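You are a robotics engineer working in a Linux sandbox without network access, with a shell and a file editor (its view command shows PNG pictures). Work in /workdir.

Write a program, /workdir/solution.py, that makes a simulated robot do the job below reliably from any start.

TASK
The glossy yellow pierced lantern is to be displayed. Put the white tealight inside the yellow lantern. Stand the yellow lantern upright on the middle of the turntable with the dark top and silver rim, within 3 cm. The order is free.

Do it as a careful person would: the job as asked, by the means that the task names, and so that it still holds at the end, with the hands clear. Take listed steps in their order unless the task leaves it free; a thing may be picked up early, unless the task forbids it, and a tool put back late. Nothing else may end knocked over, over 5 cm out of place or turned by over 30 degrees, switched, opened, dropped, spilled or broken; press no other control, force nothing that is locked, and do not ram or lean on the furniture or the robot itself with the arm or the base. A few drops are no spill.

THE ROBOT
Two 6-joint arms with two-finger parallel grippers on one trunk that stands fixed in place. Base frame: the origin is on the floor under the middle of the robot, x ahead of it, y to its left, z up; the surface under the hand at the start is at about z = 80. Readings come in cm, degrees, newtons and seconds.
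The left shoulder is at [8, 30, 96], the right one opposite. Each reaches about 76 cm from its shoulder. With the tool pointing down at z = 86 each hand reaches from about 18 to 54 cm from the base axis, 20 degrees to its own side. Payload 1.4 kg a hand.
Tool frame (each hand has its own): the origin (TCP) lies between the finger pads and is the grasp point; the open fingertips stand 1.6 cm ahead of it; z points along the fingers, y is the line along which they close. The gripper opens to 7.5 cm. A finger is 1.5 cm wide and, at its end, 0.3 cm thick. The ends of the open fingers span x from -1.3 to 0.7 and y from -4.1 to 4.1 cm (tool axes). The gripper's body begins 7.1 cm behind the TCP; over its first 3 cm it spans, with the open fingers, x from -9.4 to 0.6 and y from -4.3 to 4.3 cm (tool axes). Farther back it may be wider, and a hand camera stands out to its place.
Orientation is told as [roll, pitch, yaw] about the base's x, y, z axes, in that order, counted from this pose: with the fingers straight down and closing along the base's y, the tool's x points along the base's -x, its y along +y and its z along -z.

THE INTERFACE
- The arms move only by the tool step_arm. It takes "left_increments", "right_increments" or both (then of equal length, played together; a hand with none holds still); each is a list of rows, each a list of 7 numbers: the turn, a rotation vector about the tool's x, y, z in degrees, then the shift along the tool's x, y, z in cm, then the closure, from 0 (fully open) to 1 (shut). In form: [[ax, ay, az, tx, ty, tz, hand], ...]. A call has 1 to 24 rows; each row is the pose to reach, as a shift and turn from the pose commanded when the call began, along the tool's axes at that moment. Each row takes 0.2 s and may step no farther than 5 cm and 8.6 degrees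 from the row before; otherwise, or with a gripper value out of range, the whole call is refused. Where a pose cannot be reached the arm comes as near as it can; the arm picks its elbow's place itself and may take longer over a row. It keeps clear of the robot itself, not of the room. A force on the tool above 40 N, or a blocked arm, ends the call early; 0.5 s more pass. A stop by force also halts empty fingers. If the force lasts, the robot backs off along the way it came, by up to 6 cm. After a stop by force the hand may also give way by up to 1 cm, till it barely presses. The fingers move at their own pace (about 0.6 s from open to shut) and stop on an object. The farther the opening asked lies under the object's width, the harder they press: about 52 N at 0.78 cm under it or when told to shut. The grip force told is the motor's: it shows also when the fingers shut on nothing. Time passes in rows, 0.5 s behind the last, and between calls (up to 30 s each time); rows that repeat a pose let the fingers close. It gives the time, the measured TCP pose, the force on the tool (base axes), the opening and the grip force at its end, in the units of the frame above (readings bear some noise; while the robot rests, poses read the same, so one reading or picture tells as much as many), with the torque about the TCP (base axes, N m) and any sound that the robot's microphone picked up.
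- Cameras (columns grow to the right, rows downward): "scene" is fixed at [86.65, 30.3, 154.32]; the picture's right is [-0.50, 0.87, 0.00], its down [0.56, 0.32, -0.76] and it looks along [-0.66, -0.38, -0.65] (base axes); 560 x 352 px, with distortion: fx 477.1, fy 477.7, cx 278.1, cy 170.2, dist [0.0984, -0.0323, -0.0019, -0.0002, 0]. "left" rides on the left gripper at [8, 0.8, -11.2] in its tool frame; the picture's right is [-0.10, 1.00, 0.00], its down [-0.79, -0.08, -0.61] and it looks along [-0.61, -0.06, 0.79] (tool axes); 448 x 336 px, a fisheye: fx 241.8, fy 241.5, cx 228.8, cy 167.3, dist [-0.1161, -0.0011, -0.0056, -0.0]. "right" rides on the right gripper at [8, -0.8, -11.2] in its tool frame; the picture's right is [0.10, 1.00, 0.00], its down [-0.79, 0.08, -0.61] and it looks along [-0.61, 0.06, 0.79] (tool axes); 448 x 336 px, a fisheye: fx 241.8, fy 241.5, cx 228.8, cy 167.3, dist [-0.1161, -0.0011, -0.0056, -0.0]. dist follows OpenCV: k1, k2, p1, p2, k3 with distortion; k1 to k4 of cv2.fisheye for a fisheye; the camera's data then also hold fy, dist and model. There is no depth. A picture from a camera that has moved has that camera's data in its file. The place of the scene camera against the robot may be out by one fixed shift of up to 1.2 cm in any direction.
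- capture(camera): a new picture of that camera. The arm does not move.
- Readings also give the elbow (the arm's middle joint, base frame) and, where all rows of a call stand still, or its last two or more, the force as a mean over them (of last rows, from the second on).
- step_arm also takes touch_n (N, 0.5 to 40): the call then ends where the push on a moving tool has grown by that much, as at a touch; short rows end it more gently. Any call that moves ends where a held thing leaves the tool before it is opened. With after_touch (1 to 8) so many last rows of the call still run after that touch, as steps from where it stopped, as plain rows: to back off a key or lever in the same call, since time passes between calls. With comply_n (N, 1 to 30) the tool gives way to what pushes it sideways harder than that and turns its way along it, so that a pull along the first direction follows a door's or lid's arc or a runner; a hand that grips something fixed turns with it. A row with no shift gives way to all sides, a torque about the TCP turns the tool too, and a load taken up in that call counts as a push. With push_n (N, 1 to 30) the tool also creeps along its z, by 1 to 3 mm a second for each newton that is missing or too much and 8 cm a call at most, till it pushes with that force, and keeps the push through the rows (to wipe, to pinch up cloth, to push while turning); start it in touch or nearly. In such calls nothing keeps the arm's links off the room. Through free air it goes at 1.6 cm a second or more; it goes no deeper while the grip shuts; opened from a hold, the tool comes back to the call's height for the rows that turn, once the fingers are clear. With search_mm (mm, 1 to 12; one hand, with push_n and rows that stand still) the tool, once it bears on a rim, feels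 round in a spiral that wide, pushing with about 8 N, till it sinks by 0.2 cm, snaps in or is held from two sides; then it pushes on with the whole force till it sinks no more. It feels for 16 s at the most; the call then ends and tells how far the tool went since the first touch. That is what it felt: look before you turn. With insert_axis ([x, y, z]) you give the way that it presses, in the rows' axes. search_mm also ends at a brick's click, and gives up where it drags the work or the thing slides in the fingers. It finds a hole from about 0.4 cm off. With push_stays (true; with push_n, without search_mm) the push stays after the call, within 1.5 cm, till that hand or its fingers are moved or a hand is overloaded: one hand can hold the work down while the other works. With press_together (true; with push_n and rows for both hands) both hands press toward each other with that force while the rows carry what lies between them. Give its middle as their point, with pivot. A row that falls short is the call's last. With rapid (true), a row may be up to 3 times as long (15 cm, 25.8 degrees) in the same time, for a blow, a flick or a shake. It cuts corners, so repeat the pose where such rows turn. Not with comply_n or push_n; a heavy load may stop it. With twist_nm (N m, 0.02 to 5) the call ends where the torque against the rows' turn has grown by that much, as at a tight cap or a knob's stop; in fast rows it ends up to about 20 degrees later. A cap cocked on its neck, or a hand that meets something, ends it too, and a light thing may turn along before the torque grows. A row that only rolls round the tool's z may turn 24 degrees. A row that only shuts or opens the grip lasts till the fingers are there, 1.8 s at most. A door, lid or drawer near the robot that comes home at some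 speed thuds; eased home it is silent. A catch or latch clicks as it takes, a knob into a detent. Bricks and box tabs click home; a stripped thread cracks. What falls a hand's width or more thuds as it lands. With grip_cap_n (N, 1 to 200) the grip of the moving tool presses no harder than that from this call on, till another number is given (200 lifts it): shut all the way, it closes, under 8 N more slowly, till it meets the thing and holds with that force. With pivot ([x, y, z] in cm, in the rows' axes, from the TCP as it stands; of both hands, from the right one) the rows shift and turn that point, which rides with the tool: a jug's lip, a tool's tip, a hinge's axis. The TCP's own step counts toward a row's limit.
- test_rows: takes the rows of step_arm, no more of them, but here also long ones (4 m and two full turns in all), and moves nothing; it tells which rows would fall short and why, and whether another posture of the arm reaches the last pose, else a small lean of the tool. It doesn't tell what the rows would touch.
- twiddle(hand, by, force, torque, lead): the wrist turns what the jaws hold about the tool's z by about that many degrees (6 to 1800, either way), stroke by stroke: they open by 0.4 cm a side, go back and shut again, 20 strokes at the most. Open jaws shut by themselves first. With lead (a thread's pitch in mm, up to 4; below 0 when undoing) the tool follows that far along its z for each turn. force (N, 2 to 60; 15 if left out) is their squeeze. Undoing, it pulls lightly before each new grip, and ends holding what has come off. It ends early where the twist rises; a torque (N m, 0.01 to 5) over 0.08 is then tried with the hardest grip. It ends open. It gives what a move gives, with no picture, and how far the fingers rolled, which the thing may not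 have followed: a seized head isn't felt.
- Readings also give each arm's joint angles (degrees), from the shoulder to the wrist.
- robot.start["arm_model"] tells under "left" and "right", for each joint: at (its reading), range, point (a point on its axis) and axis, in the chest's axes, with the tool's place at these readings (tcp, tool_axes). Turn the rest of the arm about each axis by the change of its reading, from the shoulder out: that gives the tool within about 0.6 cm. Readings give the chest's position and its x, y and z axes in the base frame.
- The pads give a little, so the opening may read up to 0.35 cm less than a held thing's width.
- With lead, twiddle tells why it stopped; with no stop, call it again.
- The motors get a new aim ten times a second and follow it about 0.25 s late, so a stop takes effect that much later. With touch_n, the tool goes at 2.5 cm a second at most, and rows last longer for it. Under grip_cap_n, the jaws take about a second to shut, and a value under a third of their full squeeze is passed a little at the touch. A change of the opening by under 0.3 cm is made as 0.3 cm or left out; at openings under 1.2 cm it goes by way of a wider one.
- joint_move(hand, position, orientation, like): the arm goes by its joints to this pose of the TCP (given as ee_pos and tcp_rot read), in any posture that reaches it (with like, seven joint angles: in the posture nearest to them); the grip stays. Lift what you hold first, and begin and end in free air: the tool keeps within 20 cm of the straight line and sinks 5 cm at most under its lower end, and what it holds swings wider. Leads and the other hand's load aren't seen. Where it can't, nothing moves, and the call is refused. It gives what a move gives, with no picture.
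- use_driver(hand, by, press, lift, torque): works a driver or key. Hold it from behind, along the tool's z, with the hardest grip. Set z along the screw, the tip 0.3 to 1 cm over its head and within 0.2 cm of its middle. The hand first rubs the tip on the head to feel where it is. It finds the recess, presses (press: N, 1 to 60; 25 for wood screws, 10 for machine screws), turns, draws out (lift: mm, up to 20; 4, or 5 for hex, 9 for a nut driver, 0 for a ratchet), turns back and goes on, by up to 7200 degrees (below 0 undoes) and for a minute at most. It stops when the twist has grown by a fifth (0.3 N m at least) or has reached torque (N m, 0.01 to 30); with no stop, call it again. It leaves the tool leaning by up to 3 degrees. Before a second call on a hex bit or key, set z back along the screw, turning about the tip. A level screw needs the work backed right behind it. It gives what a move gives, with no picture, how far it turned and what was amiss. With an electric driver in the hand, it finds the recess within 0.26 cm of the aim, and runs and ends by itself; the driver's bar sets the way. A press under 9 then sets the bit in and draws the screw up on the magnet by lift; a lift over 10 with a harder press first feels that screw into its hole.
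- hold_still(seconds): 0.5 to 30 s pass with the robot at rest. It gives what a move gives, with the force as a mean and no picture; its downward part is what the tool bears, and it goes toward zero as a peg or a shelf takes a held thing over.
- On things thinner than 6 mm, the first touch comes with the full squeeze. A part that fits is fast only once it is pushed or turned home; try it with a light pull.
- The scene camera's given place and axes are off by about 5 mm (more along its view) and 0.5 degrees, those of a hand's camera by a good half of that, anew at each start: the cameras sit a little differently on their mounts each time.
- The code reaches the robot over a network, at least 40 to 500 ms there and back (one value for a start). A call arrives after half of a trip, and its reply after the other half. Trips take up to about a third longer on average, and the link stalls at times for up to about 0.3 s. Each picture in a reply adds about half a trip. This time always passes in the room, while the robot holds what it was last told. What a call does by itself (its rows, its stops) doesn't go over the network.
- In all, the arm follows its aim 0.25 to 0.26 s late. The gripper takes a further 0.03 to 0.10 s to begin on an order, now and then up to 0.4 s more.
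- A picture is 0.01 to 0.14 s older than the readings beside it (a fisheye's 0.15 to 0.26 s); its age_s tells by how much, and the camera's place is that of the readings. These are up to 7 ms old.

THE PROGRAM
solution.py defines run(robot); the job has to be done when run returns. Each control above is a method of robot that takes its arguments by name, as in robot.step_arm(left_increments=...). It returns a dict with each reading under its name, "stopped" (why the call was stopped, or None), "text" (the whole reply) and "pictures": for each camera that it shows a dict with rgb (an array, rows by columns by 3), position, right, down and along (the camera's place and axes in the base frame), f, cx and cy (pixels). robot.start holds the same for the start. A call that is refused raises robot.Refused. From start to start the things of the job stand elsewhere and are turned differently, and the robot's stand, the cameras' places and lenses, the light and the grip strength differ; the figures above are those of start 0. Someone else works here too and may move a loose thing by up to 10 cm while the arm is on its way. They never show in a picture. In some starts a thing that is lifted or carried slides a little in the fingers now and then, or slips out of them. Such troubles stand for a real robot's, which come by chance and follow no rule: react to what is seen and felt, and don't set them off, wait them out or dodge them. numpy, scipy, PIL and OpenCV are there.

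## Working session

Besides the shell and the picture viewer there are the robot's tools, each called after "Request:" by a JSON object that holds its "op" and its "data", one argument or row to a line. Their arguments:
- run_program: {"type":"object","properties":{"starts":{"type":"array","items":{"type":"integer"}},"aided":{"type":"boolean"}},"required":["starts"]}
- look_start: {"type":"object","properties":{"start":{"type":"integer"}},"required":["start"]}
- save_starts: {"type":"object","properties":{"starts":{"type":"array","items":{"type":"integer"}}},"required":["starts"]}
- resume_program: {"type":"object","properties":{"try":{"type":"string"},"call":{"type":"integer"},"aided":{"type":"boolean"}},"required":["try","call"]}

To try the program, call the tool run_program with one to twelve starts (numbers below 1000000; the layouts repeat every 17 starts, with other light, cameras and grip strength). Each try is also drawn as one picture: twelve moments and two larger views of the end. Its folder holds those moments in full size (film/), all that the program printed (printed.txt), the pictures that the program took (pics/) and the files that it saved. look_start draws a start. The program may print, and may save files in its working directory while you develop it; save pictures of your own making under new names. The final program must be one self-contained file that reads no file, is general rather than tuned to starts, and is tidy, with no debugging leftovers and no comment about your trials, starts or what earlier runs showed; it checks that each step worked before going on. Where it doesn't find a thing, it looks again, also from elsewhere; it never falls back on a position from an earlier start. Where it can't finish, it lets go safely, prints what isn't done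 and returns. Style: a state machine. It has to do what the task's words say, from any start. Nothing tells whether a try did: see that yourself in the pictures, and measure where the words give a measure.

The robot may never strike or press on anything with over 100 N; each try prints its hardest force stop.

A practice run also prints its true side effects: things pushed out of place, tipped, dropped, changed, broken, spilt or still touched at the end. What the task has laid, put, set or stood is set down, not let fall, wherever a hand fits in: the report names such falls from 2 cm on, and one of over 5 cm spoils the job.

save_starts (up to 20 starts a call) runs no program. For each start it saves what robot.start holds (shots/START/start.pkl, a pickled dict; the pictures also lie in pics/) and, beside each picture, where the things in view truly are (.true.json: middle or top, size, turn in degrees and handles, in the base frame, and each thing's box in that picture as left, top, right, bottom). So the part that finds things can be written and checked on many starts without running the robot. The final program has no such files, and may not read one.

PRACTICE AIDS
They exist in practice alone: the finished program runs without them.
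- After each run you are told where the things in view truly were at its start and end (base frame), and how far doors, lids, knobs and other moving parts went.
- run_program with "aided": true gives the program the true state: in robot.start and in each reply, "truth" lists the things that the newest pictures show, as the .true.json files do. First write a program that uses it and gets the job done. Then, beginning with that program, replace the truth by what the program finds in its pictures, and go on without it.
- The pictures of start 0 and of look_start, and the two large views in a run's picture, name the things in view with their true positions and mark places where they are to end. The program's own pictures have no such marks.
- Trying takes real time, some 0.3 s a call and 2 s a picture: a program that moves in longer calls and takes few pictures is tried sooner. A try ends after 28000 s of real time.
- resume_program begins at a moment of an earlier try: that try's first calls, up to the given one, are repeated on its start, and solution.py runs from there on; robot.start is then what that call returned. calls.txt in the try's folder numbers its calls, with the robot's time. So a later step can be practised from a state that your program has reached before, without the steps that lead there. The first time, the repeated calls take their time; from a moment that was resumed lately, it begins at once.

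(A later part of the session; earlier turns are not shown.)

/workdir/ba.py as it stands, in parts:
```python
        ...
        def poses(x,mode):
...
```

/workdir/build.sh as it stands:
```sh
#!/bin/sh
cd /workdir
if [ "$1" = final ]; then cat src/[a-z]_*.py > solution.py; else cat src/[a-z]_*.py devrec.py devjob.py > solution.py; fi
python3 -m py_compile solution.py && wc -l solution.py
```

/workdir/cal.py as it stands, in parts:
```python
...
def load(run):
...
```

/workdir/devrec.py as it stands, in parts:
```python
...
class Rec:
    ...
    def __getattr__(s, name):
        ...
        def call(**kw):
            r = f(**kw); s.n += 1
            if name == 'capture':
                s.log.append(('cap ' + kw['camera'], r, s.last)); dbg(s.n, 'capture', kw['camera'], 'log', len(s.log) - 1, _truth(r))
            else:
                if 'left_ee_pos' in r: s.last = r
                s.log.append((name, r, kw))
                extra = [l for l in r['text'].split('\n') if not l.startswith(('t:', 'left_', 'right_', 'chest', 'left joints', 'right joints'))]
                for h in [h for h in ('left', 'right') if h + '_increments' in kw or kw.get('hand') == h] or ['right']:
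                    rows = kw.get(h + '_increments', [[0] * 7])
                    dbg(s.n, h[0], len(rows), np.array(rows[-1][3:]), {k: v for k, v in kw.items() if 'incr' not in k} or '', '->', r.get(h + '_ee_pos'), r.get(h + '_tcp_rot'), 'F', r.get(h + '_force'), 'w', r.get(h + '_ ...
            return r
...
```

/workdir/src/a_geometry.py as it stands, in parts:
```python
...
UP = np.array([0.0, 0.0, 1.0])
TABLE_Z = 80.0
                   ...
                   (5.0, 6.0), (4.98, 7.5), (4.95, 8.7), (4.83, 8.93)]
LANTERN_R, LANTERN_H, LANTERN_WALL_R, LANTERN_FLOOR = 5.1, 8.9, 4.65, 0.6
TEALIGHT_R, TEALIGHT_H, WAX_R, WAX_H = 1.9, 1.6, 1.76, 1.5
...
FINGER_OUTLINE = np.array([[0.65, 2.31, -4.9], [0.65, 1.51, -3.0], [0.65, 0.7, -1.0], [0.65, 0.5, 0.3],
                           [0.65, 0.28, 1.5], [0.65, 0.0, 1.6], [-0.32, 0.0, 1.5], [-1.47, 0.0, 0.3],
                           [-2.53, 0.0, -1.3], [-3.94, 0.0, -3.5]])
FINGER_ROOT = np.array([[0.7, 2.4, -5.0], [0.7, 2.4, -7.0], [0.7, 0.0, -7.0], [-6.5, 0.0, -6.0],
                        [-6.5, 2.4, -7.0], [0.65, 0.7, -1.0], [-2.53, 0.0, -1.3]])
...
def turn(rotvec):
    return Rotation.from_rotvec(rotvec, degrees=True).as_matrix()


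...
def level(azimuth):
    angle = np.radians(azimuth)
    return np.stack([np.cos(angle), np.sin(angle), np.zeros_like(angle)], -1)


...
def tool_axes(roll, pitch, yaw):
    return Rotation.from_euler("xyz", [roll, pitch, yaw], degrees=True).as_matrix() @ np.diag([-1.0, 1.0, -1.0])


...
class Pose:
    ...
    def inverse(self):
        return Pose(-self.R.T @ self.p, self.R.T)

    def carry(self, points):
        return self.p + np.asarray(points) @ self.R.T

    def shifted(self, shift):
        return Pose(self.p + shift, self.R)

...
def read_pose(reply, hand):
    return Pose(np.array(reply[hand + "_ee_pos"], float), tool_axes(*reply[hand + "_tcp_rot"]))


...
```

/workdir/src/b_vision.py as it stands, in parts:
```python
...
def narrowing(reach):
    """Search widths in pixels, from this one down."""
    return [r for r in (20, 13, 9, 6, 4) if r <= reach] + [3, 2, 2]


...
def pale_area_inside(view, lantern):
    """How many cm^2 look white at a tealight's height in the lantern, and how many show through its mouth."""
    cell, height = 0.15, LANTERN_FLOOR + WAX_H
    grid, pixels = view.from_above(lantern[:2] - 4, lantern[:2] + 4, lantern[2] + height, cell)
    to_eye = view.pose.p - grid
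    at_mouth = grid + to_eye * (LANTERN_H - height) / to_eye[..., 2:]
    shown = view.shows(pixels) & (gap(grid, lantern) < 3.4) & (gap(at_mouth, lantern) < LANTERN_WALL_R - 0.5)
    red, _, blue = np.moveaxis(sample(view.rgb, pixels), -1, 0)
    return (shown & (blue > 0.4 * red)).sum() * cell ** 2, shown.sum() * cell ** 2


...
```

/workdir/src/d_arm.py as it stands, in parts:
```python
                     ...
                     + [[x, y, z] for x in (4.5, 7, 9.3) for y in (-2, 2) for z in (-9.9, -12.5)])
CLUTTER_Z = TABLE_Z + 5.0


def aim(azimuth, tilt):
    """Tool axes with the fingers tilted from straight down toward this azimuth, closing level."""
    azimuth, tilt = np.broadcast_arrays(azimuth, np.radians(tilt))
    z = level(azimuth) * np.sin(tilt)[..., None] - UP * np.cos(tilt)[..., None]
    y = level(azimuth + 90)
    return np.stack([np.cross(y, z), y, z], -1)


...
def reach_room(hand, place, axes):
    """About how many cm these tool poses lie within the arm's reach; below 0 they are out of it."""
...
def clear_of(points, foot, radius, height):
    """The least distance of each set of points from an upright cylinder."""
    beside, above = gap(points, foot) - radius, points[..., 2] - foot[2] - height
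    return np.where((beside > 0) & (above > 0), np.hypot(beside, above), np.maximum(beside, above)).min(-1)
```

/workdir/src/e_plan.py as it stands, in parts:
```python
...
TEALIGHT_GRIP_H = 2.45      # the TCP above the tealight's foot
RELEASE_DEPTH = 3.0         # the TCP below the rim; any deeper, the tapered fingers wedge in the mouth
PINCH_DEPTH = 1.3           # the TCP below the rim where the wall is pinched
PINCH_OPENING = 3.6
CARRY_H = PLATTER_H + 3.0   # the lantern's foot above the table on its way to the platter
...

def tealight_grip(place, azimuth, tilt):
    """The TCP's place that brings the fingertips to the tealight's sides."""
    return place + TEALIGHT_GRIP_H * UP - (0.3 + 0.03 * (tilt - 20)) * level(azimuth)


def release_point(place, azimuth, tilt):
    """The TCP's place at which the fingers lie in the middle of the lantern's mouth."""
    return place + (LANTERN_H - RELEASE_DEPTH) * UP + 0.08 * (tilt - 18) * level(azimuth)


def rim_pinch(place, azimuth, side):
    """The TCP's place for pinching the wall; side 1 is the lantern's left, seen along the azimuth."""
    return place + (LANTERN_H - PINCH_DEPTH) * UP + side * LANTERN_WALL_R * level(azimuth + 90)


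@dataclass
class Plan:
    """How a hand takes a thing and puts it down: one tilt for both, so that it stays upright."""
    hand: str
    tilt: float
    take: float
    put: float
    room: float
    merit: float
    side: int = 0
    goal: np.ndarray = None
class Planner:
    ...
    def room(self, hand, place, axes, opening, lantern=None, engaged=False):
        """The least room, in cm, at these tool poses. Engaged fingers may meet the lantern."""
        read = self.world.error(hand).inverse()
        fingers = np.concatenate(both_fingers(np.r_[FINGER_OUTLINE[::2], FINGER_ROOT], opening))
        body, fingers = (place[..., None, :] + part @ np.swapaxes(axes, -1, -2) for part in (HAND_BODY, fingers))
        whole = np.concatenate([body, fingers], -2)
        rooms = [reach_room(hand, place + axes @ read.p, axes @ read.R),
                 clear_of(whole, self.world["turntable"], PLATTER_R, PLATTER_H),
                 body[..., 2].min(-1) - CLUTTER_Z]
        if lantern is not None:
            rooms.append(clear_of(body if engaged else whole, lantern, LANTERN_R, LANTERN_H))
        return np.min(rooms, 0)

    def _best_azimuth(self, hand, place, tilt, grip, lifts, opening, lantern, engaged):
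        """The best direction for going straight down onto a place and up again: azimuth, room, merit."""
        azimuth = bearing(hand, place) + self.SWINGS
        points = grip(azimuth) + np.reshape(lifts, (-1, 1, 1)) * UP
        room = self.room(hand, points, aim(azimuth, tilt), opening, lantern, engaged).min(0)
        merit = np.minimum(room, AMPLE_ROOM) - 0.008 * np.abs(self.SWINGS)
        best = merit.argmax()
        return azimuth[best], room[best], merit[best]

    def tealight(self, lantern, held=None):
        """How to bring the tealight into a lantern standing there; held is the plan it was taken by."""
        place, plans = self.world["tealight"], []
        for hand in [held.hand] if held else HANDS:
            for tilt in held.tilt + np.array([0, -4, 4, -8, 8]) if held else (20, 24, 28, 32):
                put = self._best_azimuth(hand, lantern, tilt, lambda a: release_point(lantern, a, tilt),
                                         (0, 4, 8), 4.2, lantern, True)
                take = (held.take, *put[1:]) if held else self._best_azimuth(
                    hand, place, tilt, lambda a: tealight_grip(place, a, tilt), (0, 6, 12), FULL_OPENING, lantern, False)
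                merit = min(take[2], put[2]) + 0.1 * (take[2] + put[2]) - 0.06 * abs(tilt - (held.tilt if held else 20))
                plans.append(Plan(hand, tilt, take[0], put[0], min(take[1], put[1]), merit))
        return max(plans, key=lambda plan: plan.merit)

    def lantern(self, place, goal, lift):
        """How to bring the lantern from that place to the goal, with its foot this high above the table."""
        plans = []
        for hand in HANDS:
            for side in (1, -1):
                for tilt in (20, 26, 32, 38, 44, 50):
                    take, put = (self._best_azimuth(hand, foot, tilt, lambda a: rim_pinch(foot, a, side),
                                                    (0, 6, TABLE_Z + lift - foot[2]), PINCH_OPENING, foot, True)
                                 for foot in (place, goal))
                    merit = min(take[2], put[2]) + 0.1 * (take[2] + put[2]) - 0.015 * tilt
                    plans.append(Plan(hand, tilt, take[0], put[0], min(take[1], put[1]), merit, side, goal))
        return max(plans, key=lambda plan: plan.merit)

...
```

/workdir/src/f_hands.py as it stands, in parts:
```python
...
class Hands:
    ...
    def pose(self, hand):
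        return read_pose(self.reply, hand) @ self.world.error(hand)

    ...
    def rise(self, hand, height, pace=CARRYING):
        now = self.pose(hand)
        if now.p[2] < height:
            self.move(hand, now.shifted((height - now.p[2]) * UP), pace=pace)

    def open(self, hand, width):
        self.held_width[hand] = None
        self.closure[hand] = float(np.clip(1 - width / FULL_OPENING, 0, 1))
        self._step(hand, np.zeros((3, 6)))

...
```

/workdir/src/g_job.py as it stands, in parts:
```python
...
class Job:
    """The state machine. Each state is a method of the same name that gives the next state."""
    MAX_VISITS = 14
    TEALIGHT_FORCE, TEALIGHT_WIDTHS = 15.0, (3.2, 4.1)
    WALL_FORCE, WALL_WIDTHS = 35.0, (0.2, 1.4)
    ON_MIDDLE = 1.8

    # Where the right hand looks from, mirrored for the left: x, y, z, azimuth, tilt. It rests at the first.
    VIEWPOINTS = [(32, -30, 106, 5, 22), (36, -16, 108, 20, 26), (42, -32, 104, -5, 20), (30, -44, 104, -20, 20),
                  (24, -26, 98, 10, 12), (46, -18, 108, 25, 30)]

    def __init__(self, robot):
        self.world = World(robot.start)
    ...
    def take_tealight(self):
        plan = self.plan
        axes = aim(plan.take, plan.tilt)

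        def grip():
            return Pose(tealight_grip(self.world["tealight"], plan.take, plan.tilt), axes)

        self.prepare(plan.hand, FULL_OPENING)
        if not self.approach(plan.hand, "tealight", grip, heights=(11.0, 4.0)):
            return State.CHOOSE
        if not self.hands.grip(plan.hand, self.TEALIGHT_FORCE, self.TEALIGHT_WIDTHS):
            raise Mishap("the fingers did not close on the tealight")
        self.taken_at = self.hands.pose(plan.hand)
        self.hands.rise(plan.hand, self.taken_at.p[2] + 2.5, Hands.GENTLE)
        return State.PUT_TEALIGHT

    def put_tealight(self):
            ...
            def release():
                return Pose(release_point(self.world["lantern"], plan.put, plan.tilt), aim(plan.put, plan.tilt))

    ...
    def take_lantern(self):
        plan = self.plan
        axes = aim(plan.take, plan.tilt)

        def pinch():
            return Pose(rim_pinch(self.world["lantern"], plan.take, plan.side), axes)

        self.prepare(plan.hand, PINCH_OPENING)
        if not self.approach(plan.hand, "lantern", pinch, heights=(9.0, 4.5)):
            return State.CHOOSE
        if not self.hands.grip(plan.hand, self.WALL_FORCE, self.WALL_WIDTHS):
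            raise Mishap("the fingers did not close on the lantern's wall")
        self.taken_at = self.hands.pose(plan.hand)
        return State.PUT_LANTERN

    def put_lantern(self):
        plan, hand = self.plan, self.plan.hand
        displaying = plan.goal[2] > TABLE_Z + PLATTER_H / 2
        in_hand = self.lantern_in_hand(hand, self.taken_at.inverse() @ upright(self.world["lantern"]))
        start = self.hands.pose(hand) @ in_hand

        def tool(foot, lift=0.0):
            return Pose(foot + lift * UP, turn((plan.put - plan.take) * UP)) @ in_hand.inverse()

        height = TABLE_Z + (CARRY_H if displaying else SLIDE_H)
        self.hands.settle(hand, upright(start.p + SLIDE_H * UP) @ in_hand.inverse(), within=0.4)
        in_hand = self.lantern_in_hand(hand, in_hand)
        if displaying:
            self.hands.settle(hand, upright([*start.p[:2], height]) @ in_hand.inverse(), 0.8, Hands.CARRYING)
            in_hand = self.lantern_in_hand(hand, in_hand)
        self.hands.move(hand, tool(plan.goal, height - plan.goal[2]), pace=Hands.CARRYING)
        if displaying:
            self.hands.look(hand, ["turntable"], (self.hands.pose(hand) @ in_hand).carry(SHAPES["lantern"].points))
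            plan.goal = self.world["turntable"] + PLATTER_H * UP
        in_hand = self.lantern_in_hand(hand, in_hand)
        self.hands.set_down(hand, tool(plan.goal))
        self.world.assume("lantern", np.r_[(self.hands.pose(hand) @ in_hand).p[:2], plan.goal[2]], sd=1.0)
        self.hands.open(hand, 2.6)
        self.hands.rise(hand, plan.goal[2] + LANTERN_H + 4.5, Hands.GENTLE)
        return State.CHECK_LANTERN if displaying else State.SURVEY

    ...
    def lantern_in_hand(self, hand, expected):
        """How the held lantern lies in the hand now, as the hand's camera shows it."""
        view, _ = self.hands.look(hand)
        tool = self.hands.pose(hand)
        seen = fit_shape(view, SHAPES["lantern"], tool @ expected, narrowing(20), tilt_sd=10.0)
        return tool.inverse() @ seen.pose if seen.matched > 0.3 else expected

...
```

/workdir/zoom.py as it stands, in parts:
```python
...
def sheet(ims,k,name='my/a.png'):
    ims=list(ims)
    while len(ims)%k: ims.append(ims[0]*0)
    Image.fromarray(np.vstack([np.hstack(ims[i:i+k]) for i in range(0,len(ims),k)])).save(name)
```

View /workdir/runs/007_start3/film.png

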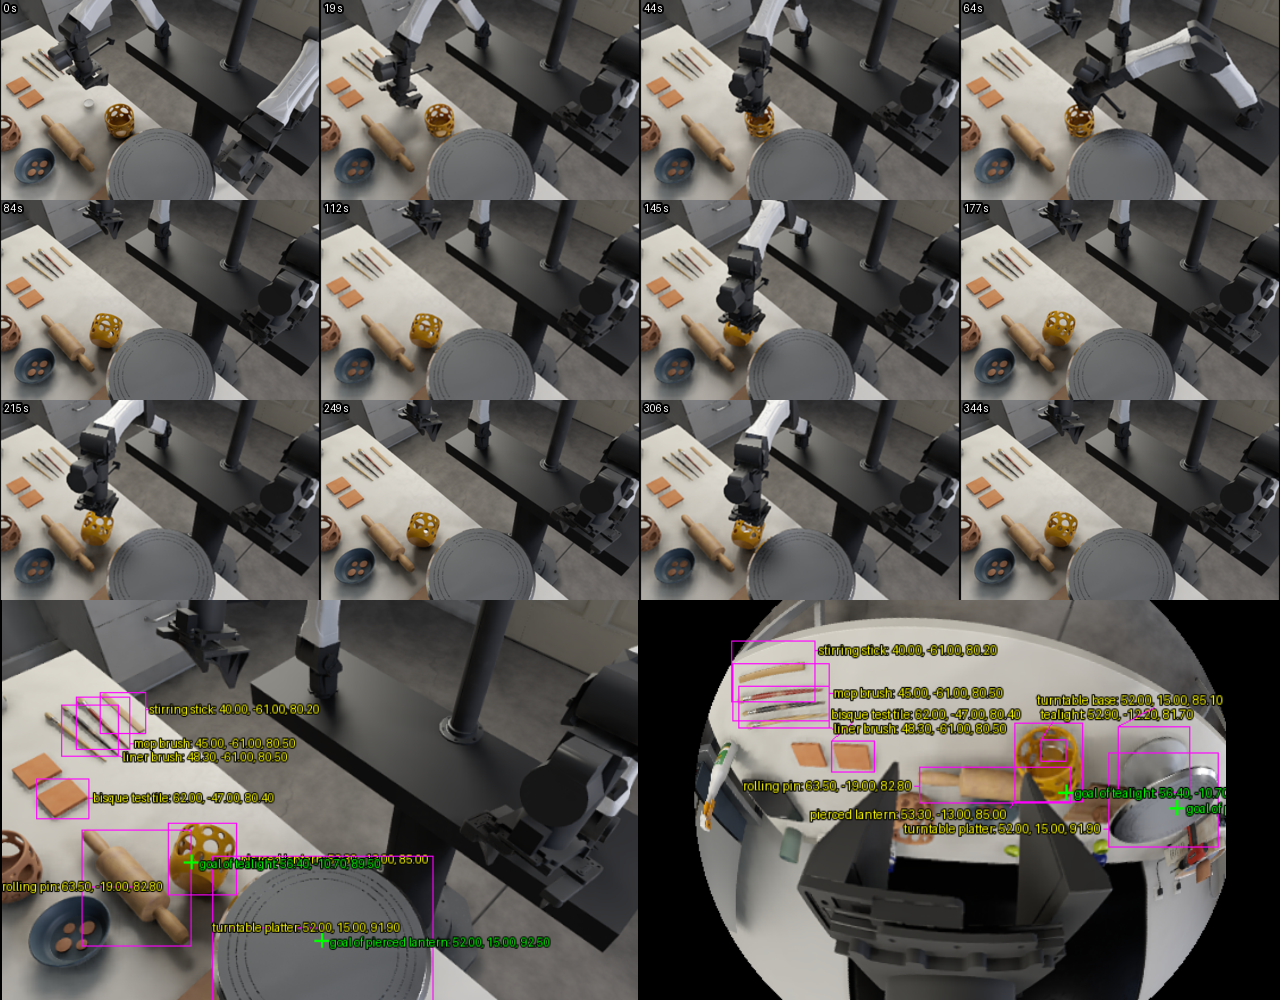

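```bash
cd /workdir && grep -E "^53 " runs/007_start3/dev.txt; grep -c "out of reach" runs/007_start*/dev.txt; cat > dv.py <<'E'
from data import *
exec(''.join(open('src/'+f).read() for f in ['d_arm.py','e_plan.py']))
from PIL import Image
def log(run): return pickle.load(open(glob.glob(f'runs/{run}')[0]+'/log.pkl','rb'))
def pic(L,i): return list(L[i][1]['pictures'].values())[0]['rgb']
E
cat > /tmp/m.py <<'E'
import sys; sys.path.insert(0,'/workdir')
from dv import *
L=log('007_start3')
for i in (47,49,51,53):
    r=L[i][1]; P=read_pose(r,'left'); print(i,r['left_joint angles'],reach_room('left',P.p,P.R), r['left_moment'])
L9=log('007_start9')
k=[i for i,l in enumerate(L9) if l[0]=='cap left']; print(k)
sheet([pic(L,43),pic(L,48),pic(L,52)]+[pic(L9,i) for i in k[-9:-3]],3)
E
python3 /tmp/m.py;  awk '/== TAKE_LANTERN/{c++} c==2' runs/007_start9/dev.txt | grep -v miss | tail -n +13| head -48 | cut -c1-210
```

```text
53 l 10 [-10.05  -0.6  -11.18   1.  ]  -> [42.58, -14.26, 102.89] [-4.2, -42.7, -66.7] F [-0.6, 1.4, -0.5] w 0.0 0.0 stopped in row 8 (left hand): the held thing left the tool; the commanded pose is now the measured one ["left hand out of reach, approached as far as the arm can: row 8 (row 8: the arm can't take that pose from this posture; short by 0.7 cm and 0.0 degrees)", 'stopped in row 8 (left hand): the held thing left the tool; the commanded pose is now the measured one'] t 75.2 tea[51.9, -10.8, 81.8]/170 lan[51.6, -10.2, 85.1]/83
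runs/007_start3/dev.txt:1
runs/007_start9/dev.txt:0
47 [48.1, 40.2, 0.0, 81.5, 14.4, 76.4, -16.3] 8.54957209925739 [-0.02, 0.04, -0.03]
49 [46.7, 44.2, 0.0, 71.6, 25.8, 73.8, -15.6] 6.197855656410468 [-0.11, -0.01, 0.0]
51 [46.8, 44.2, 0.0, 70.0, 26.7, 73.5, -15.3] 5.895547445517195 [0.01, 0.17, -0.04]
53 [46.5, 54.4, 0.0, 19.9, 65.9, 72.5, -15.4] -0.14975891665385888 [-0.04, -0.04, 0.02]
[7, 43, 74, 78, 80, 85, 89, 91, 93, 94, 109, 112]
84 l 5 [0. 0. 0. 1.] {'grip_cap_n': 35.0} -> [37.2, -14.61, 87.79] [-1.8, -44.0, -69.9] F [-0.7, -0.2, 1.2] w 0.88 34.1   t 134.0 tea[42.9, -11.8, 81.7]/4 lan[41.9, -12.3, 84.7]/4
== PUT_LANTERN
85 capture left log 85 tea[42.9, -11.8, 81.7]/4 lan[41.9, -12.3, 84.7]/4
     saw err [ 0.    0.23  1.26  1.05 -0.73 -0.07]
== in_hand  [4.83 5.29 5.17] mid [ 40.73 -12.36  84.48] lean [-6.55  2.68]
86 l 3 [-1.45  0.71 -0.57  1.  ]  -> [37.73, -14.61, 88.25] [-8.3, -37.7, -65.6] F [-6.4, 6.7, -1.9] w 0.88 33.8   t 136.0 tea[42.7, -11.4, 81.8]/6 lan[42.1, -12.1, 84.8]/6
87 l 2 [-0.97  0.13 -0.47  1.  ]  -> [37.91, -14.62, 88.64] [-9.0, -37.5, -65.1] F [0.4, 0.0, -1.7] w 0.88 34.1   t 137.2 tea[42.9, -11.4, 82.1]/6 lan[42.3, -12.2, 85.1]/6
88 l 2 [-0.67 -0.   -0.19  1.  ]  -> [38.01, -14.89, 88.76] [-9.1, -38.3, -65.1] F [-2.6, 3.9, -3.8] w 0.88 33.9   t 138.5 tea[43.0, -11.8, 82.2]/6 lan[42.4, -12.4, 85.2]/6
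89 capture left log 89 tea[43.0, -11.8, 82.2]/6 lan[42.4, -12.4, 85.2]/6
     saw err [ 0.    0.23  1.26  1.05 -0.73 -0.07]
== in_hand  [4.83 5.34 5.16] mid [ 41.1  -12.44  85.16] lean [ 0.04 -0.7 ]
90 l 10 [ -9.32  -1.74 -11.45   1.  ]  -> [38.02, -14.59, 104.31] [-9.0, -40.0, -65.0] F [-6.5, 6.8, -5.8] w 0.88 33.9   t 141.9 tea[42.9, -11.7, 97.3]/5 lan[42.2, -12.3, 100.3]/5
91 capture left log 91 tea[43.0, -11.9, 97.9]/4 lan[42.3, -12.5, 100.9]/4
     saw err [ 0.    0.23  1.26  1.05 -0.73 -0.07]
== in_hand  [4.9  5.24 4.98] mid [ 41.14 -12.18 100.8 ] lean [ 0.89 -0.35]
92 l 16 [ 10.97  18.16 -11.1    1.  ]  -> [49.91, 5.5, 102.25] [-10.0, -39.0, -17.4] F [5.1, -3.3, -0.5] w 0.88 34.4   t 146.4 tea[51.3, 10.8, 95.8]/5 lan[51.3, 9.9, 98.8]/5
93 capture left log 93 tea[51.3, 10.8, 95.8]/5 lan[51.3, 9.9, 98.8]/5
     saw err [ 0.    0.23  1.26  1.05 -0.73 -0.07]
94 capture left log 94 tea[51.3, 10.8, 95.8]/5 lan[51.3, 9.9, 98.8]/5
     saw err [ 0.    0.23  1.26  1.05 -0.73 -0.07]
== in_hand  [4.95 5.15 4.8 ] mid [50.06  9.42 98.82] lean [2.33 1.15]
95 l 2 [-0.46  0.47  0.12  1.  ]  -> [50.42, 5.94, 102.32] [-7.7, -40.5, -17.4] F [-0.2, -0.4, -2.1] w 0.88 34.0   t 148.8 tea[51.9, 11.5, 96.0]/3 lan[51.8, 10.5, 99.1]/3
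96 l 4 [ 0.51 -0.02  0.8   1.  ]  -> [50.7, 5.87, 101.63] [-7.4, -41.5, -18.3] F [4.9, -2.9, 0.3] w 0.88 34.2   t 150.4 tea[52.3, 11.4, 95.4]/2 lan[52.2, 10.4, 98.4]/2
97 l 3 [ 0.36 -0.13  0.19  1.  ]  -> [50.59, 5.8, 101.47] [-7.7, -41.2, -18.3] F [4.1, -2.3, -0.7] w 0.88 34.1   t 151.8 tea[52.2, 11.3, 95.2]/2 lan[52.1, 10.4, 98.2]/2
98 l 2 [ 0.29 -0.02  0.22  1.  ]  -> [50.45, 5.79, 100.97] [-7.5, -40.8, -18.5] F [0.5, -0.6, -1.6] w 0.88 34.1   t 153.1 tea[52.1, 11.4, 94.7]/2 lan[52.0, 10.4, 97.7]/2
99 l 2 [0.19 0.04 0.3  1.  ]  -> [50.49, 5.76, 100.88] [-7.6, -40.8, -18.5] F [3.8, -1.5, 0.8] w 0.88 33.6   t 154.3 tea[52.1, 11.4, 94.6]/2 lan[52.0, 10.4, 97.6]/2
100 l 2 [0.22 0.06 0.26 1.  ]  -> [50.51, 5.84, 100.48] [-7.6, -40.8, -18.4] F [7.4, -4.1, 1.6] w 0.88 32.8   t 155.5 tea[52.1, 11.4, 94.2]/2 lan[52.0, 10.4, 97.2]/2
101 l 2 [ 0.22 -0.03  0.28  1.  ]  -> [50.55, 5.65, 100.36] [-7.6, -41.2, -18.5] F [6.7, -2.7, 2.4] w 0.86 33.9   t 156.8 tea[52.2, 11.3, 94.1]/2 lan[52.1, 10.3, 97.1]/2
102 l 2 [0.3  0.13 0.2  1.  ]  -> [50.83, 5.57, 100.28] [-7.7, -41.9, -18.2] F [7.6, -2.4, 3.1] w 0.86 33.7   t 158.0 tea[52.6, 11.2, 94.0]/1 lan[52.4, 10.2, 97.0]/1
103 l 3 [0.52 0.1  0.01 1.  ]  -> [50.82, 5.69, 100.24] [-7.9, -42.2, -18.1] F [-0.8, -0.6, -2.7] w 0.86 33.7   t 159.4 tea[52.6, 11.2, 94.0]/1 lan[52.4, 10.3, 97.0]/1
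104 l 3 [ 0.49 -0.01  0.05  1.  ]  -> [50.72, 5.63, 100.25] [-7.7, -42.0, -18.2] F [0.2, 0.1, -0.6] w 0.86 34.1   t 160.9 tea[52.5, 11.2, 94.0]/1 lan[52.3, 10.3, 97.0]/1
105 l 3 [0.43 0.09 0.09 1.  ]  -> [50.39, 5.83, 100.24] [-7.6, -40.9, -18.4] F [-3.1, 1.1, -1.5] w 0.86 33.7   t 162.4 tea[52.0, 11.4, 94.1]/2 lan[51.9, 10.5, 97.1]/2
106 l 2 [0.14 0.03 0.35 1.  ]  -> [50.42, 5.88, 100.23] [-7.6, -40.9, -18.3] F [-0.4, -1.0, 0.8] w 0.86 34.0   t 163.6 tea[52.0, 11.4, 94.1]/2 lan[51.9, 10.5, 97.1]/2
107 l 3 [0.   0.   0.   0.65]  -> [50.39, 5.88, 100.21] [-7.5, -40.8, -18.2] F [-0.5, 1.0, 1.1] w 2.58 0.1   t 165.2 tea[51.9, 11.4, 93.9]/0 lan[51.8, 10.5, 97.0]/0
108 l 11 [-4.11 -0.62 -4.72  0.65]  -> [50.27, 5.98, 106.13] [-7.4, -40.3, -18.3] F [-5.2, 2.3, -3.1] w 2.58 0.1   t 168.3 tea[51.9, 11.4, 93.9]/0 lan[51.8, 10.5, 97.0]/0
== CHECK_LANTERN
109 capture left log 109 tea[51.9, 11.4, 93.9]/0 lan[51.8, 10.5, 97.0]/0
     saw turntable [50.81  9.74 80.04] 0.38/0.45; lantern [50.66 10.14 92.55] 0.70/0.79; err [-0.68  1.04  1.55  0.97 -0.6  -0.3 ]
110 l 14 [ 18.37  15.75 -17.71   0.65]  -> [33.42, 30.65, 106.11] [-1.0, -22.5, -3.1] F [3.5, -1.4, 1.5] w 2.58 0.1   t 172.6 tea[51.9, 11.4, 93.9]/0 lan[51.8, 10.5, 97.0]/0
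111 l 1 [ 0.34 -0.14 -0.12  0.65]  -> [32.95, 30.53, 106.14] [-1.1, -22.7, -3.2] F [2.8, -0.4, 2.8] w 2.58 0.0   t 173.6 tea[51.9, 11.4, 93.9]/0 lan[51.8, 10.5, 97.0]/0
112 capture left log 112 tea[51.9, 11.4, 93.9]/0 lan[51.8, 10.5, 97.0]/0
     saw lantern [50.66 10.2  92.55] 0.78/0.89; err [-0.48  0.9   1.37  0.98 -0.48 -0.38]
113 capture scene log 113 tea[51.9, 11.4, 93.9]/0 lan[51.8, 10.5, 97.0]/0
     saw turntable [50.82  9.73 80.04] 0.80/1.00; lantern [50.73 10.17 92.55] 1.00/1.00; err [-0.32  0.2  -0.05  0.22  1.13 -0.3 ]
```

View /workdir/my/a.png

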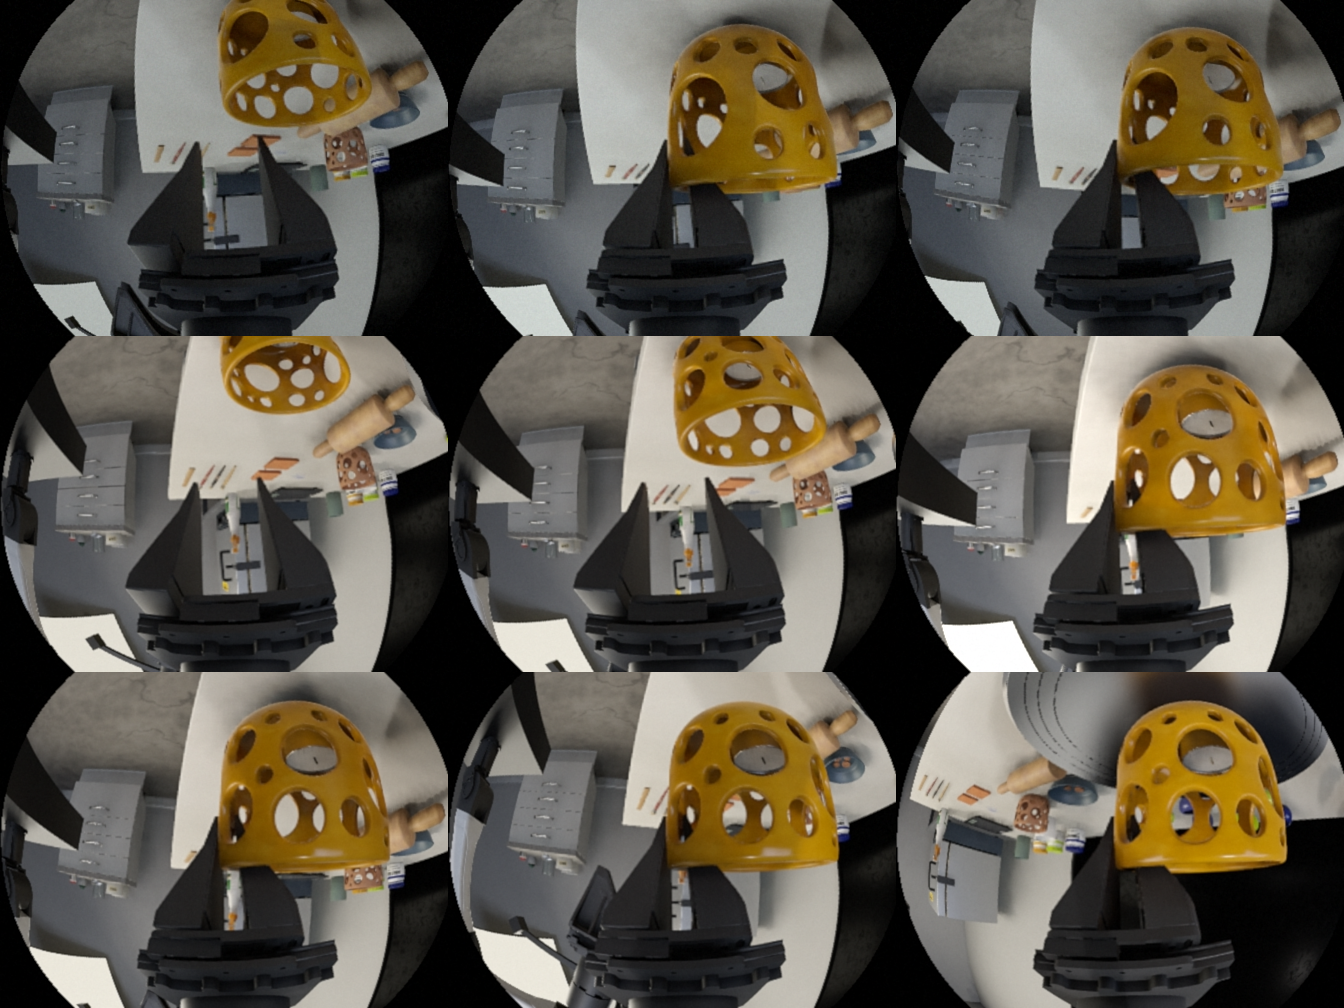

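```bash
cd /workdir && python3 - <<'E'
s=open('src/d_arm.py').read()
s=s.replace('''def aim(azimuth, tilt):
    """Tool axes with the fingers tilted from straight down toward this azimuth, closing level."""
    azimuth, tilt = np.broadcast_arrays(azimuth, np.radians(tilt))
    z = level(azimuth) * np.sin(tilt)[..., None] - UP * np.cos(tilt)[..., None]
    y = level(azimuth + 90)
    return np.stack([np.cross(y, z), y, z], -1)
''','''def aim(azimuth, tilt, lean=0.0):
    """Tool axes with the fingers tilted from straight down toward this azimuth and the hand leaning to the right."""
    ahead = level(azimuth)
    yawed = np.stack([ahead, np.cross(UP, ahead), np.broadcast_to(UP, ahead.shape)], -1)
    return yawed @ turn([lean, 0, 0]) @ tool_axes(0, -tilt, 0)
''')
open('src/d_arm.py','w').write(s)
s=open('src/e_plan.py').read()
a=s.index('def tealight_grip'); b=s.index('@dataclass')
s=s[:a]+'''def tealight_grip(place, azimuth, tilt):
    """The tool's pose that brings the fingertips to the tealight's sides."""
    back = 0.3 + 0.03 * (tilt - 20)
    return Pose(place + TEALIGHT_GRIP_H * UP - back * level(azimuth), aim(azimuth, tilt))


def release_pose(place, azimuth, tilt):
    """The tool's pose at which the fingers lie in the middle of the lantern's mouth."""
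    ahead = 0.08 * (tilt - 18)
    return Pose(place + (LANTERN_H - RELEASE_DEPTH) * UP + ahead * level(azimuth), aim(azimuth, tilt))


def rim_pinch(place, azimuth, tilt, side):
    """The tool's pose for pinching the wall; side 1 is the lantern's left, seen along the azimuth.

    The pads cross the rim along a chord, which is centred on the lantern.
    """
    edges = [edge @ aim(0.0, tilt).T for edge in (FINGER_OUTLINE[5::-1], np.r_[FINGER_OUTLINE[6:], FINGER_ROOT[3:4]])]
    near, far = (np.interp(PINCH_DEPTH, edge[:, 2], edge[:, 0]) for edge in edges)
    radius = (LANTERN_R + np.sqrt(MOUTH_R ** 2 - ((far - near) / 2) ** 2)) / 2
    offset = side * radius * level(azimuth + 90) - (near + far) / 2 * level(azimuth)
    return Pose(place + (LANTERN_H - PINCH_DEPTH) * UP + offset, aim(azimuth, tilt, side * WALL_SLOPE))


'''+s[b:]
s=s.replace("PINCH_DEPTH = 1.3 ","PINCH_DEPTH = 3.2 ").replace("PINCH_OPENING = 3.6","PINCH_OPENING = 4.6")
s=s.replace('''    def _best_azimuth(self, hand, place, tilt, grip, lifts, opening, lantern, engaged):''','''    def _best_azimuth(self, hand, place, grip, lifts, opening, lantern, engaged):''')
s=s.replace('''        points = grip(azimuth) + np.reshape(lifts, (-1, 1, 1)) * UP
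        room = self.room(hand, points, aim(azimuth, tilt), opening, lantern, engaged).min(0)
''','''        poses = grip(azimuth).shifted(np.reshape(lifts, (-1, 1, 1)) * UP)
        room = self.room(hand, poses.p, poses.R, opening, lantern, engaged).min(0)
''')
s=s.replace("self._best_azimuth(hand, lantern, tilt, lambda a: release_point(","self._best_azimuth(hand, lantern, lambda a: release_pose(")
s=s.replace("hand, place, tilt, lambda a: tealight_grip","hand, place, lambda a: tealight_grip")
s=s.replace("self._best_azimuth(hand, foot, tilt, lambda a: rim_pinch(foot, a, side),","self._best_azimuth(hand, foot, lambda a: rim_pinch(foot, a, tilt, side),")
s=s.replace("(0, 6, TABLE_Z + lift - foot[2])","(0, 8, TABLE_Z + lift - foot[2])")
s=s.replace("for tilt in (20, 26, 32, 38, 44, 50):","for tilt in (20, 25, 30, 35, 40, 45, 50):").replace("- 0.015 * tilt","- 0.04 * (tilt - 20)")
s=s.replace("""                 body[..., 2].min(-1) - CLUTTER_Z]""","""                 body[..., 2].min(-1) - CLUTTER_Z]""")
s=s.replace("""            rooms.append(clear_of(body if engaged else whole, lantern, LANTERN_R, LANTERN_H))""","""            rooms.append(clear_of(body if engaged else whole, lantern, LANTERN_R, LANTERN_H) + engaged)""")
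open('src/e_plan.py','w').write(s)
s=open('src/d_arm.py').read()
s=s.replace("CLUTTER_Z = TABLE_Z + 5.0","CLUTTER_Z = TABLE_Z + 3.0")
open('src/d_arm.py','w').write(s)
s=open('src/a_geometry.py').read()
s=s.replace("LANTERN_R, LANTERN_H, LANTERN_WALL_R, LANTERN_FLOOR = 5.1, 8.9, 4.65, 0.6","LANTERN_R, LANTERN_H, MOUTH_R, LANTERN_FLOOR, WALL_SLOPE = 5.1, 8.9, 4.3, 0.6, 4.0")
open('src/a_geometry.py','w').write(s)
s=open('src/b_vision.py').read()
s=s.replace("LANTERN_WALL_R - 0.5","MOUTH_R - 0.15")
open('src/b_vision.py','w').write(s)
s=open('src/g_job.py').read()
s=s.replace('''        axes = aim(plan.take, plan.tilt)

''','\n')
s=s.replace('Pose(tealight_grip(self.world["tealight"], plan.take, plan.tilt), axes)','tealight_grip(self.world["tealight"], plan.take, plan.tilt)')
s=s.replace('Pose(release_point(self.world["lantern"], plan.put, plan.tilt), aim(plan.put, plan.tilt))','release_pose(self.world["lantern"], plan.put, plan.tilt)')
s=s.replace('Pose(rim_pinch(self.world["lantern"], plan.take, plan.side), axes)','rim_pinch(self.world["lantern"], plan.take, plan.tilt, plan.side)')
s=s.replace("heights=(9.0, 4.5)","heights=(9.5, 6.2)")
s=s.replace("35.0, (0.2, 1.4)","45.0, (0.25, 2.6)")
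s=s.replace('''narrowing(20), tilt_sd=10.0)
        return tool.inverse() @ seen.pose if seen.matched > 0.3 else expected''','''narrowing(20), tilt_sd=0.1)
        return Pose(tool.inverse().carry(seen.pose.p), expected.R) if seen.matched > 0.3 else expected''')
s=s.replace("self.hands.open(hand, 2.6)\n        self.hands.rise(hand, plan.goal[2] + LANTERN_H + 4.5","self.hands.open(hand, 3.8)\n        self.hands.rise(hand, plan.goal[2] + LANTERN_H + 4.0")
open('src/g_job.py','w').write(s)
s=open('devrec.py').read()
s=s.replace("""r['stopped'] or '', extra or '', 't'""","""r['stopped'] or '', [e for e in extra if 'held thing' not in e] or '', 't'""")
open('devrec.py','w').write(s)
E
python3 t_plan.py | sed 's/array//g'; ./build.sh
```

```text
0 27.0 | r tilt 20 take -1 put 28 side 0 room 4.4 | l tilt 40 take -56 put -26 side -1 room 2.5 0.05 
1 26.7 | r tilt 32 take 18 put 20 side 0 room 2.1 | l tilt 50 take -53 put -16 side -1 room -4.1 0.05 | shift ('r tilt 35 take 20 put 28 side 1 room 1.3', ([45.91, -8.59, 80.  ]), ([ 57.5, -11.7,  80. ])) 5.8
2 29.7 | r tilt 20 take -3 put 14 side 0 room 4.4 | r tilt 50 take 14 put 55 side 1 room -1.9 0.05 | shift ('r tilt 20 take 14 put 27 side 1 room 1.5', ([ 40.73, -12.33,  80.  ]), ([ 47.8, -19.4,  80. ])) 7.6
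3 26.8 | r tilt 20 take 2 put 25 side 0 room 4.4 | l tilt 45 take -32 put -18 side 1 room 1.8 0.05 
4 25.2 | r tilt 32 take 58 put 28 side 0 room 2.4 | l tilt 45 take -45 put -18 side -1 room 2.0 0.05 
5 21.8 | r tilt 20 take 11 put 55 side 0 room 2.9 | l tilt 45 take -40 put -16 side -1 room 1.1 0.05 | shift ('r tilt 20 take 27 put 30 side -1 room 1.3', ([45.1, -7.3, 80. ]), ([45.1, -3.3, 80. ])) 5.4
6 24.6 | r tilt 20 take 49 put 30 side 0 room 3.1 | l tilt 40 take -46 put -18 side -1 room 2.5 0.05 
7 23.1 | r tilt 20 take 38 put 31 side 0 room 3.0 | l tilt 40 take -44 put -18 side -1 room 2.4 0.05 
8 18.4 | l tilt 32 take -50 put -8 side 0 room -1.2 | l tilt 50 take -22 put -11 side -1 room -2.3 0.05 | shift ('r tilt 45 take 32 put 36 side -1 room 1.3', ([44.71, -1.51, 80.  ]), ([56.3,  1.6, 80. ])) 3.5
9 18.8 | r tilt 20 take -14 put 62 side 0 room 1.2 | l tilt 50 take -35 put -23 side -1 room -1.9 0.05 | shift ('r tilt 20 take -1 put 30 side -1 room 1.8', ([ 38.64, -10.99,  80.  ]), ([48.3, -8.4, 80. ])) 1.0
10 19.5 | r tilt 20 take 4 put 1 side 0 room 1.6 | l tilt 40 take -44 put -23 side -1 room -1.2 0.05 | shift ('r tilt 20 take 1 put 27 side -1 room 1.6', ([ 40.56, -12.34,  80.  ]), ([44.8, -8.1, 80. ])) 2.9
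11 28.3 | r tilt 20 take 5 put 36 side 0 room 3.1 | l tilt 35 take -46 put -12 side 1 room 2.9 0.05 
12 18.9 | r tilt 32 take 16 put 49 side 0 room 0.7 | l tilt 45 take -32 put -11 side -1 room -1.8 0.05 | shift ('l tilt 30 take -32 put -38 side -1 room 1.3', ([46.3, -1.1, 80. ]), ([51.5,  1.9, 80. ])) 3.0
13 27.5 | r tilt 20 take -11 put 20 side 0 room 4.4 | l tilt 50 take -34 put -21 side 1 room 0.9 0.05 | shift ('r tilt 20 take 20 put 25 side 1 room 0.8', ([ 44.2 , -11.84,  80.  ]), ([ 46.2, -15.3,  80. ])) 5.8
14 20.1 | r tilt 32 take 4 put 67 side 0 room 2.6 | l tilt 45 take -38 put -16 side -1 room -0.6 0.05 | shift ('r tilt 20 take 11 put 31 side -1 room 1.3', ([45.57, -6.03, 80.  ]), ([48.4, -3.2, 80. ])) 4.7
15 22.1 | r tilt 24 take -9 put 41 side 0 room 3.0 | l tilt 35 take -46 put -20 side -1 room 1.4 0.05 
16 20.8 | r tilt 20 take -17 put 34 side 0 room 2.0 | l tilt 45 take -40 put -26 side -1 room 0.1 0.05 | shift ('r tilt 20 take 27 put 31 side -1 room 2.2', ([ 34.54, -13.19,  80.  ]), ([ 44.2, -10.6,  80. ])) 6.1
1198 solution.py
```

Request:
{"op": "run_program", "data": {
  "starts": [3,0,1,8],
  "aided": true
}}

```text
start 3: the program ran to its end; ended at 101 s after 77 calls; force stops 0; side effects: none; picture: runs/008_start3/film.png
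truly, at the start (base frame, cm): tealight middle [47.9, -28.5, 80.8], turned -33.0 degrees; pierced lantern middle [46.1, -11.1, 84.5], turned -131.0 degrees; top of the turntable top [52.0, 15.0, 92.5], turned -90.0 degrees; turntable platter middle [52.0, 15.0, 91.9], turned to -0.0 degrees (shut 0.0, open 90.0); turntable base middle [52.0, 15.0, 85.1], turned -90.0 degrees; rolling pin middle [63.5, -19.0, 82.8], turned -90.0 degrees; bisque test tile middle [62.0, -47.0, 80.4], turned -90.0 degrees; stirring stick middle [40.0, -61.0, 80.2], turned -92.0 degrees; liner brush middle [48.3, -61.0, 80.5], turned -89.0 degrees; mop brush middle [45.0, -61.0, 80.5], turned -92.0 degrees; bisque test tile middle [62.0, -57.0, 80.4], turned -90.0 degrees; round brush middle [51.6, -61.0, 80.5], turned -86.0 degrees; cut-out clay disc middle [73.0, -18.0, 80.9], turned -90.0 degrees; cut-out clay disc middle [75.0, -20.0, 80.9], turned -90.0 degrees; pierced leather-hard cup middle [77.0, -35.0, 84.5], turned -50.0 degrees; scrap dish middle [75.0, -18.0, 81.8], turned -90.0 degrees
truly, at the end (base frame, cm): tealight middle [52.9, 16.1, 93.9], turned 14.0 degrees; pierced lantern middle [52.3, 15.0, 97.0], turned -105.0 degrees; top of the turntable top [52.0, 15.0, 92.5], turned -91.0 degrees; turntable platter middle [52.0, 15.0, 91.9], turned to -0.7 degrees (shut 0.0, open 90.0); turntable base middle [52.0, 15.0, 85.1], turned -90.0 degrees; rolling pin middle [63.5, -19.0, 82.8], turned -90.0 degrees; stirring stick middle [40.0, -61.0, 80.2], turned -92.0 degrees; bisque test tile middle [62.0, -47.0, 80.4], turned -90.0 degrees; wooden rib middle [68.0, 37.3, 80.3], turned -20.0 degrees; mop brush middle [45.0, -61.0, 80.5], turned -92.0 degrees; liner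 brush middle [48.3, -61.0, 80.5], turned -89.0 degrees
truly, parts that move: turntable platter turns from 0 (shut) to 90 (open) degrees: -0 at the start, -0.7 to -0 on the way, -0.7 at the end

start 0: the program ran to its end; ended at 116 s after 80 calls; force stops 0; side effects: none; picture: runs/008_start0/film.png
truly, at the start (base frame, cm): tealight middle [32.7, -30.3, 80.8], turned -17.0 degrees; pierced lantern middle [35.5, -14.4, 84.5], turned 31.0 degrees; top of the turntable top [47.0, 10.0, 92.5], turned -90.0 degrees; rolling pin middle [58.5, -24.0, 82.8], turned -90.0 degrees; turntable platter middle [47.0, 10.0, 91.9], turned to -0.0 degrees (shut 0.0, open 90.0); turntable base middle [47.0, 10.0, 85.1], turned -90.0 degrees; bisque test tile middle [57.0, -52.0, 80.4], turned -90.0 degrees; cut-out clay disc middle [68.0, -23.0, 80.9], turned -90.0 degrees; cut-out clay disc middle [70.0, -25.0, 80.9], turned -90.0 degrees; scrap dish middle [70.0, -23.0, 81.8], turned -90.0 degrees; pierced leather-hard cup middle [72.0, -40.0, 84.5], turned -50.0 degrees; stirring stick middle [35.0, -66.0, 80.2], turned -92.0 degrees; bisque test tile middle [57.0, -62.0, 80.4], turned -90.0 degrees; large ball of soft clay middle [65.0, 16.0, 83.4]; liner brush middle [43.3, -66.0, 80.5], turned -89.0 degrees; mop brush middle [40.0, -66.0, 80.5], turned -92.0 degrees
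truly, at the end (base frame, cm): tealight middle [48.0, 12.3, 93.9], turned 49.0 degrees; pierced lantern middle [47.3, 10.7, 97.0], turned 65.0 degrees; top of the turntable top [47.0, 10.0, 92.5], turned -89.0 degrees; turntable platter middle [47.0, 10.0, 91.9], turned to 0.7 degrees (shut 0.0, open 90.0); turntable base middle [47.0, 10.0, 85.1], turned -90.0 degrees; rolling pin middle [58.5, -24.0, 82.8], turned -90.0 degrees; wooden rib middle [63.0, 32.3, 80.3], turned -20.0 degrees; bisque test tile middle [57.0, -52.0, 80.4], turned -90.0 degrees; cordless drill middle [65.8, 49.9, 89.3], turned 10.0 degrees; stirring stick middle [35.0, -66.0, 80.2], turned -92.0 degrees; cut-out clay disc middle [68.0, -23.0, 80.9], turned -90.0 degrees
truly, parts that move: turntable platter turns from 0 (shut) to 90 (open) degrees: -0 at the start, -0 to 0.8 on the way, 0.7 at the end; drill trigger slides from 0 (shut) to 8 (open) mm: -0 at the start, -0 to -0 on the way, -0 at the end; drill direction selector slides from -4 (shut) to 4 (open) mm: 4 at the start, 4 to 4 on the way, 4 at the end

start 1: the program ran to its end; ended at 150 s after 115 calls; force stops 0; side effects: none; picture: runs/008_start1/film.png
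truly, at the start (base frame, cm): tealight middle [44.2, -17.5, 80.8], turned -81.0 degrees; pierced lantern middle [57.5, -11.7, 84.5], turned 170.0 degrees; top of the turntable top [57.0, 15.0, 92.5], turned -90.0 degrees; turntable platter middle [57.0, 15.0, 91.9], turned to -0.0 degrees (shut 0.0, open 90.0); turntable base middle [57.0, 15.0, 85.1], turned -90.0 degrees; rolling pin middle [68.5, -19.0, 82.8], turned -90.0 degrees; stirring stick middle [45.0, -61.0, 80.2], turned -92.0 degrees; bisque test tile middle [67.0, -47.0, 80.4], turned -90.0 degrees; mop brush middle [50.0, -61.0, 80.5], turned -92.0 degrees; liner brush middle [53.3, -61.0, 80.5], turned -89.0 degrees; round brush middle [56.6, -61.0, 80.5], turned -86.0 degrees; bisque test tile middle [67.0, -57.0, 80.4], turned -90.0 degrees; pierced leather-hard cup middle [82.0, -35.0, 84.5], turned -50.0 degrees; wooden rib middle [73.0, 37.3, 80.3], turned -20.0 degrees
truly, at the end (base frame, cm): tealight middle [59.3, 14.8, 93.9], turned -67.0 degrees; pierced lantern middle [57.6, 14.5, 97.0], turned -167.0 degrees; top of the turntable top [57.0, 15.0, 92.5], turned -94.0 degrees; turntable platter middle [57.0, 15.0, 91.9], turned to -3.8 degrees (shut 0.0, open 90.0); turntable base middle [57.0, 15.0, 85.1], turned -90.0 degrees; stirring stick middle [45.0, -61.0, 80.2], turned -92.0 degrees; rolling pin middle [68.5, -19.0, 82.8], turned -90.0 degrees
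truly, parts that move: turntable platter turns from 0 (shut) to 90 (open) degrees: -0 at the start, -3.8 to -0 on the way, -3.8 at the end

start 8: the program ran to its end; ended at 148 s after 118 calls; force stops 0; side effects: none; picture: runs/008_start8/film.png
truly, at the start (base frame, cm): tealight middle [43.4, -15.2, 80.8], turned 154.0 degrees; pierced lantern middle [56.3, 1.6, 84.5], turned 65.0 degrees; top of the turntable top [57.0, 20.0, 92.5], turned -90.0 degrees; stirring stick middle [45.0, -56.0, 80.2], turned -92.0 degrees; turntable platter middle [57.0, 20.0, 91.9], turned to -0.0 degrees (shut 0.0, open 90.0); turntable base middle [57.0, 20.0, 85.1], turned -90.0 degrees; mop brush middle [50.0, -56.0, 80.5], turned -92.0 degrees; bisque test tile middle [67.0, -42.0, 80.4], turned -90.0 degrees; liner brush middle [53.3, -56.0, 80.5], turned -89.0 degrees; round brush middle [56.6, -56.0, 80.5], turned -86.0 degrees; rolling pin middle [68.5, -14.0, 82.8], turned -90.0 degrees; bisque test tile middle [67.0, -52.0, 80.4], turned -90.0 degrees; pierced leather-hard cup middle [82.0, -30.0, 84.5], turned -50.0 degrees; cut-out clay disc middle [78.0, -13.0, 80.9], turned -90.0 degrees; cut-out clay disc middle [80.0, -15.0, 80.9], turned -90.0 degrees; scrap dish middle [80.0, -13.0, 81.8], turned -90.0 degrees
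truly, at the end (base frame, cm): tealight middle [58.3, 20.8, 93.9], turned 174.0 degrees; pierced lantern middle [57.5, 20.1, 97.0], turned 65.0 degrees; top of the turntable top [57.0, 20.0, 92.5], turned -89.0 degrees; turntable platter middle [57.0, 20.0, 91.9], turned to 0.6 degrees (shut 0.0, open 90.0); turntable base middle [57.0, 20.0, 85.1], turned -90.0 degrees; stirring stick middle [45.0, -56.0, 80.2], turned -92.0 degrees; mop brush middle [50.0, -56.0, 80.5], turned -92.0 degrees; liner brush middle [53.3, -56.0, 80.5], turned -89.0 degrees; bisque test tile middle [67.0, -42.0, 80.4], turned -90.0 degrees
truly, parts that move: turntable platter turns from 0 (shut) to 90 (open) degrees: -0 at the start, -0 to 0.8 on the way, 0.6 at the end
```

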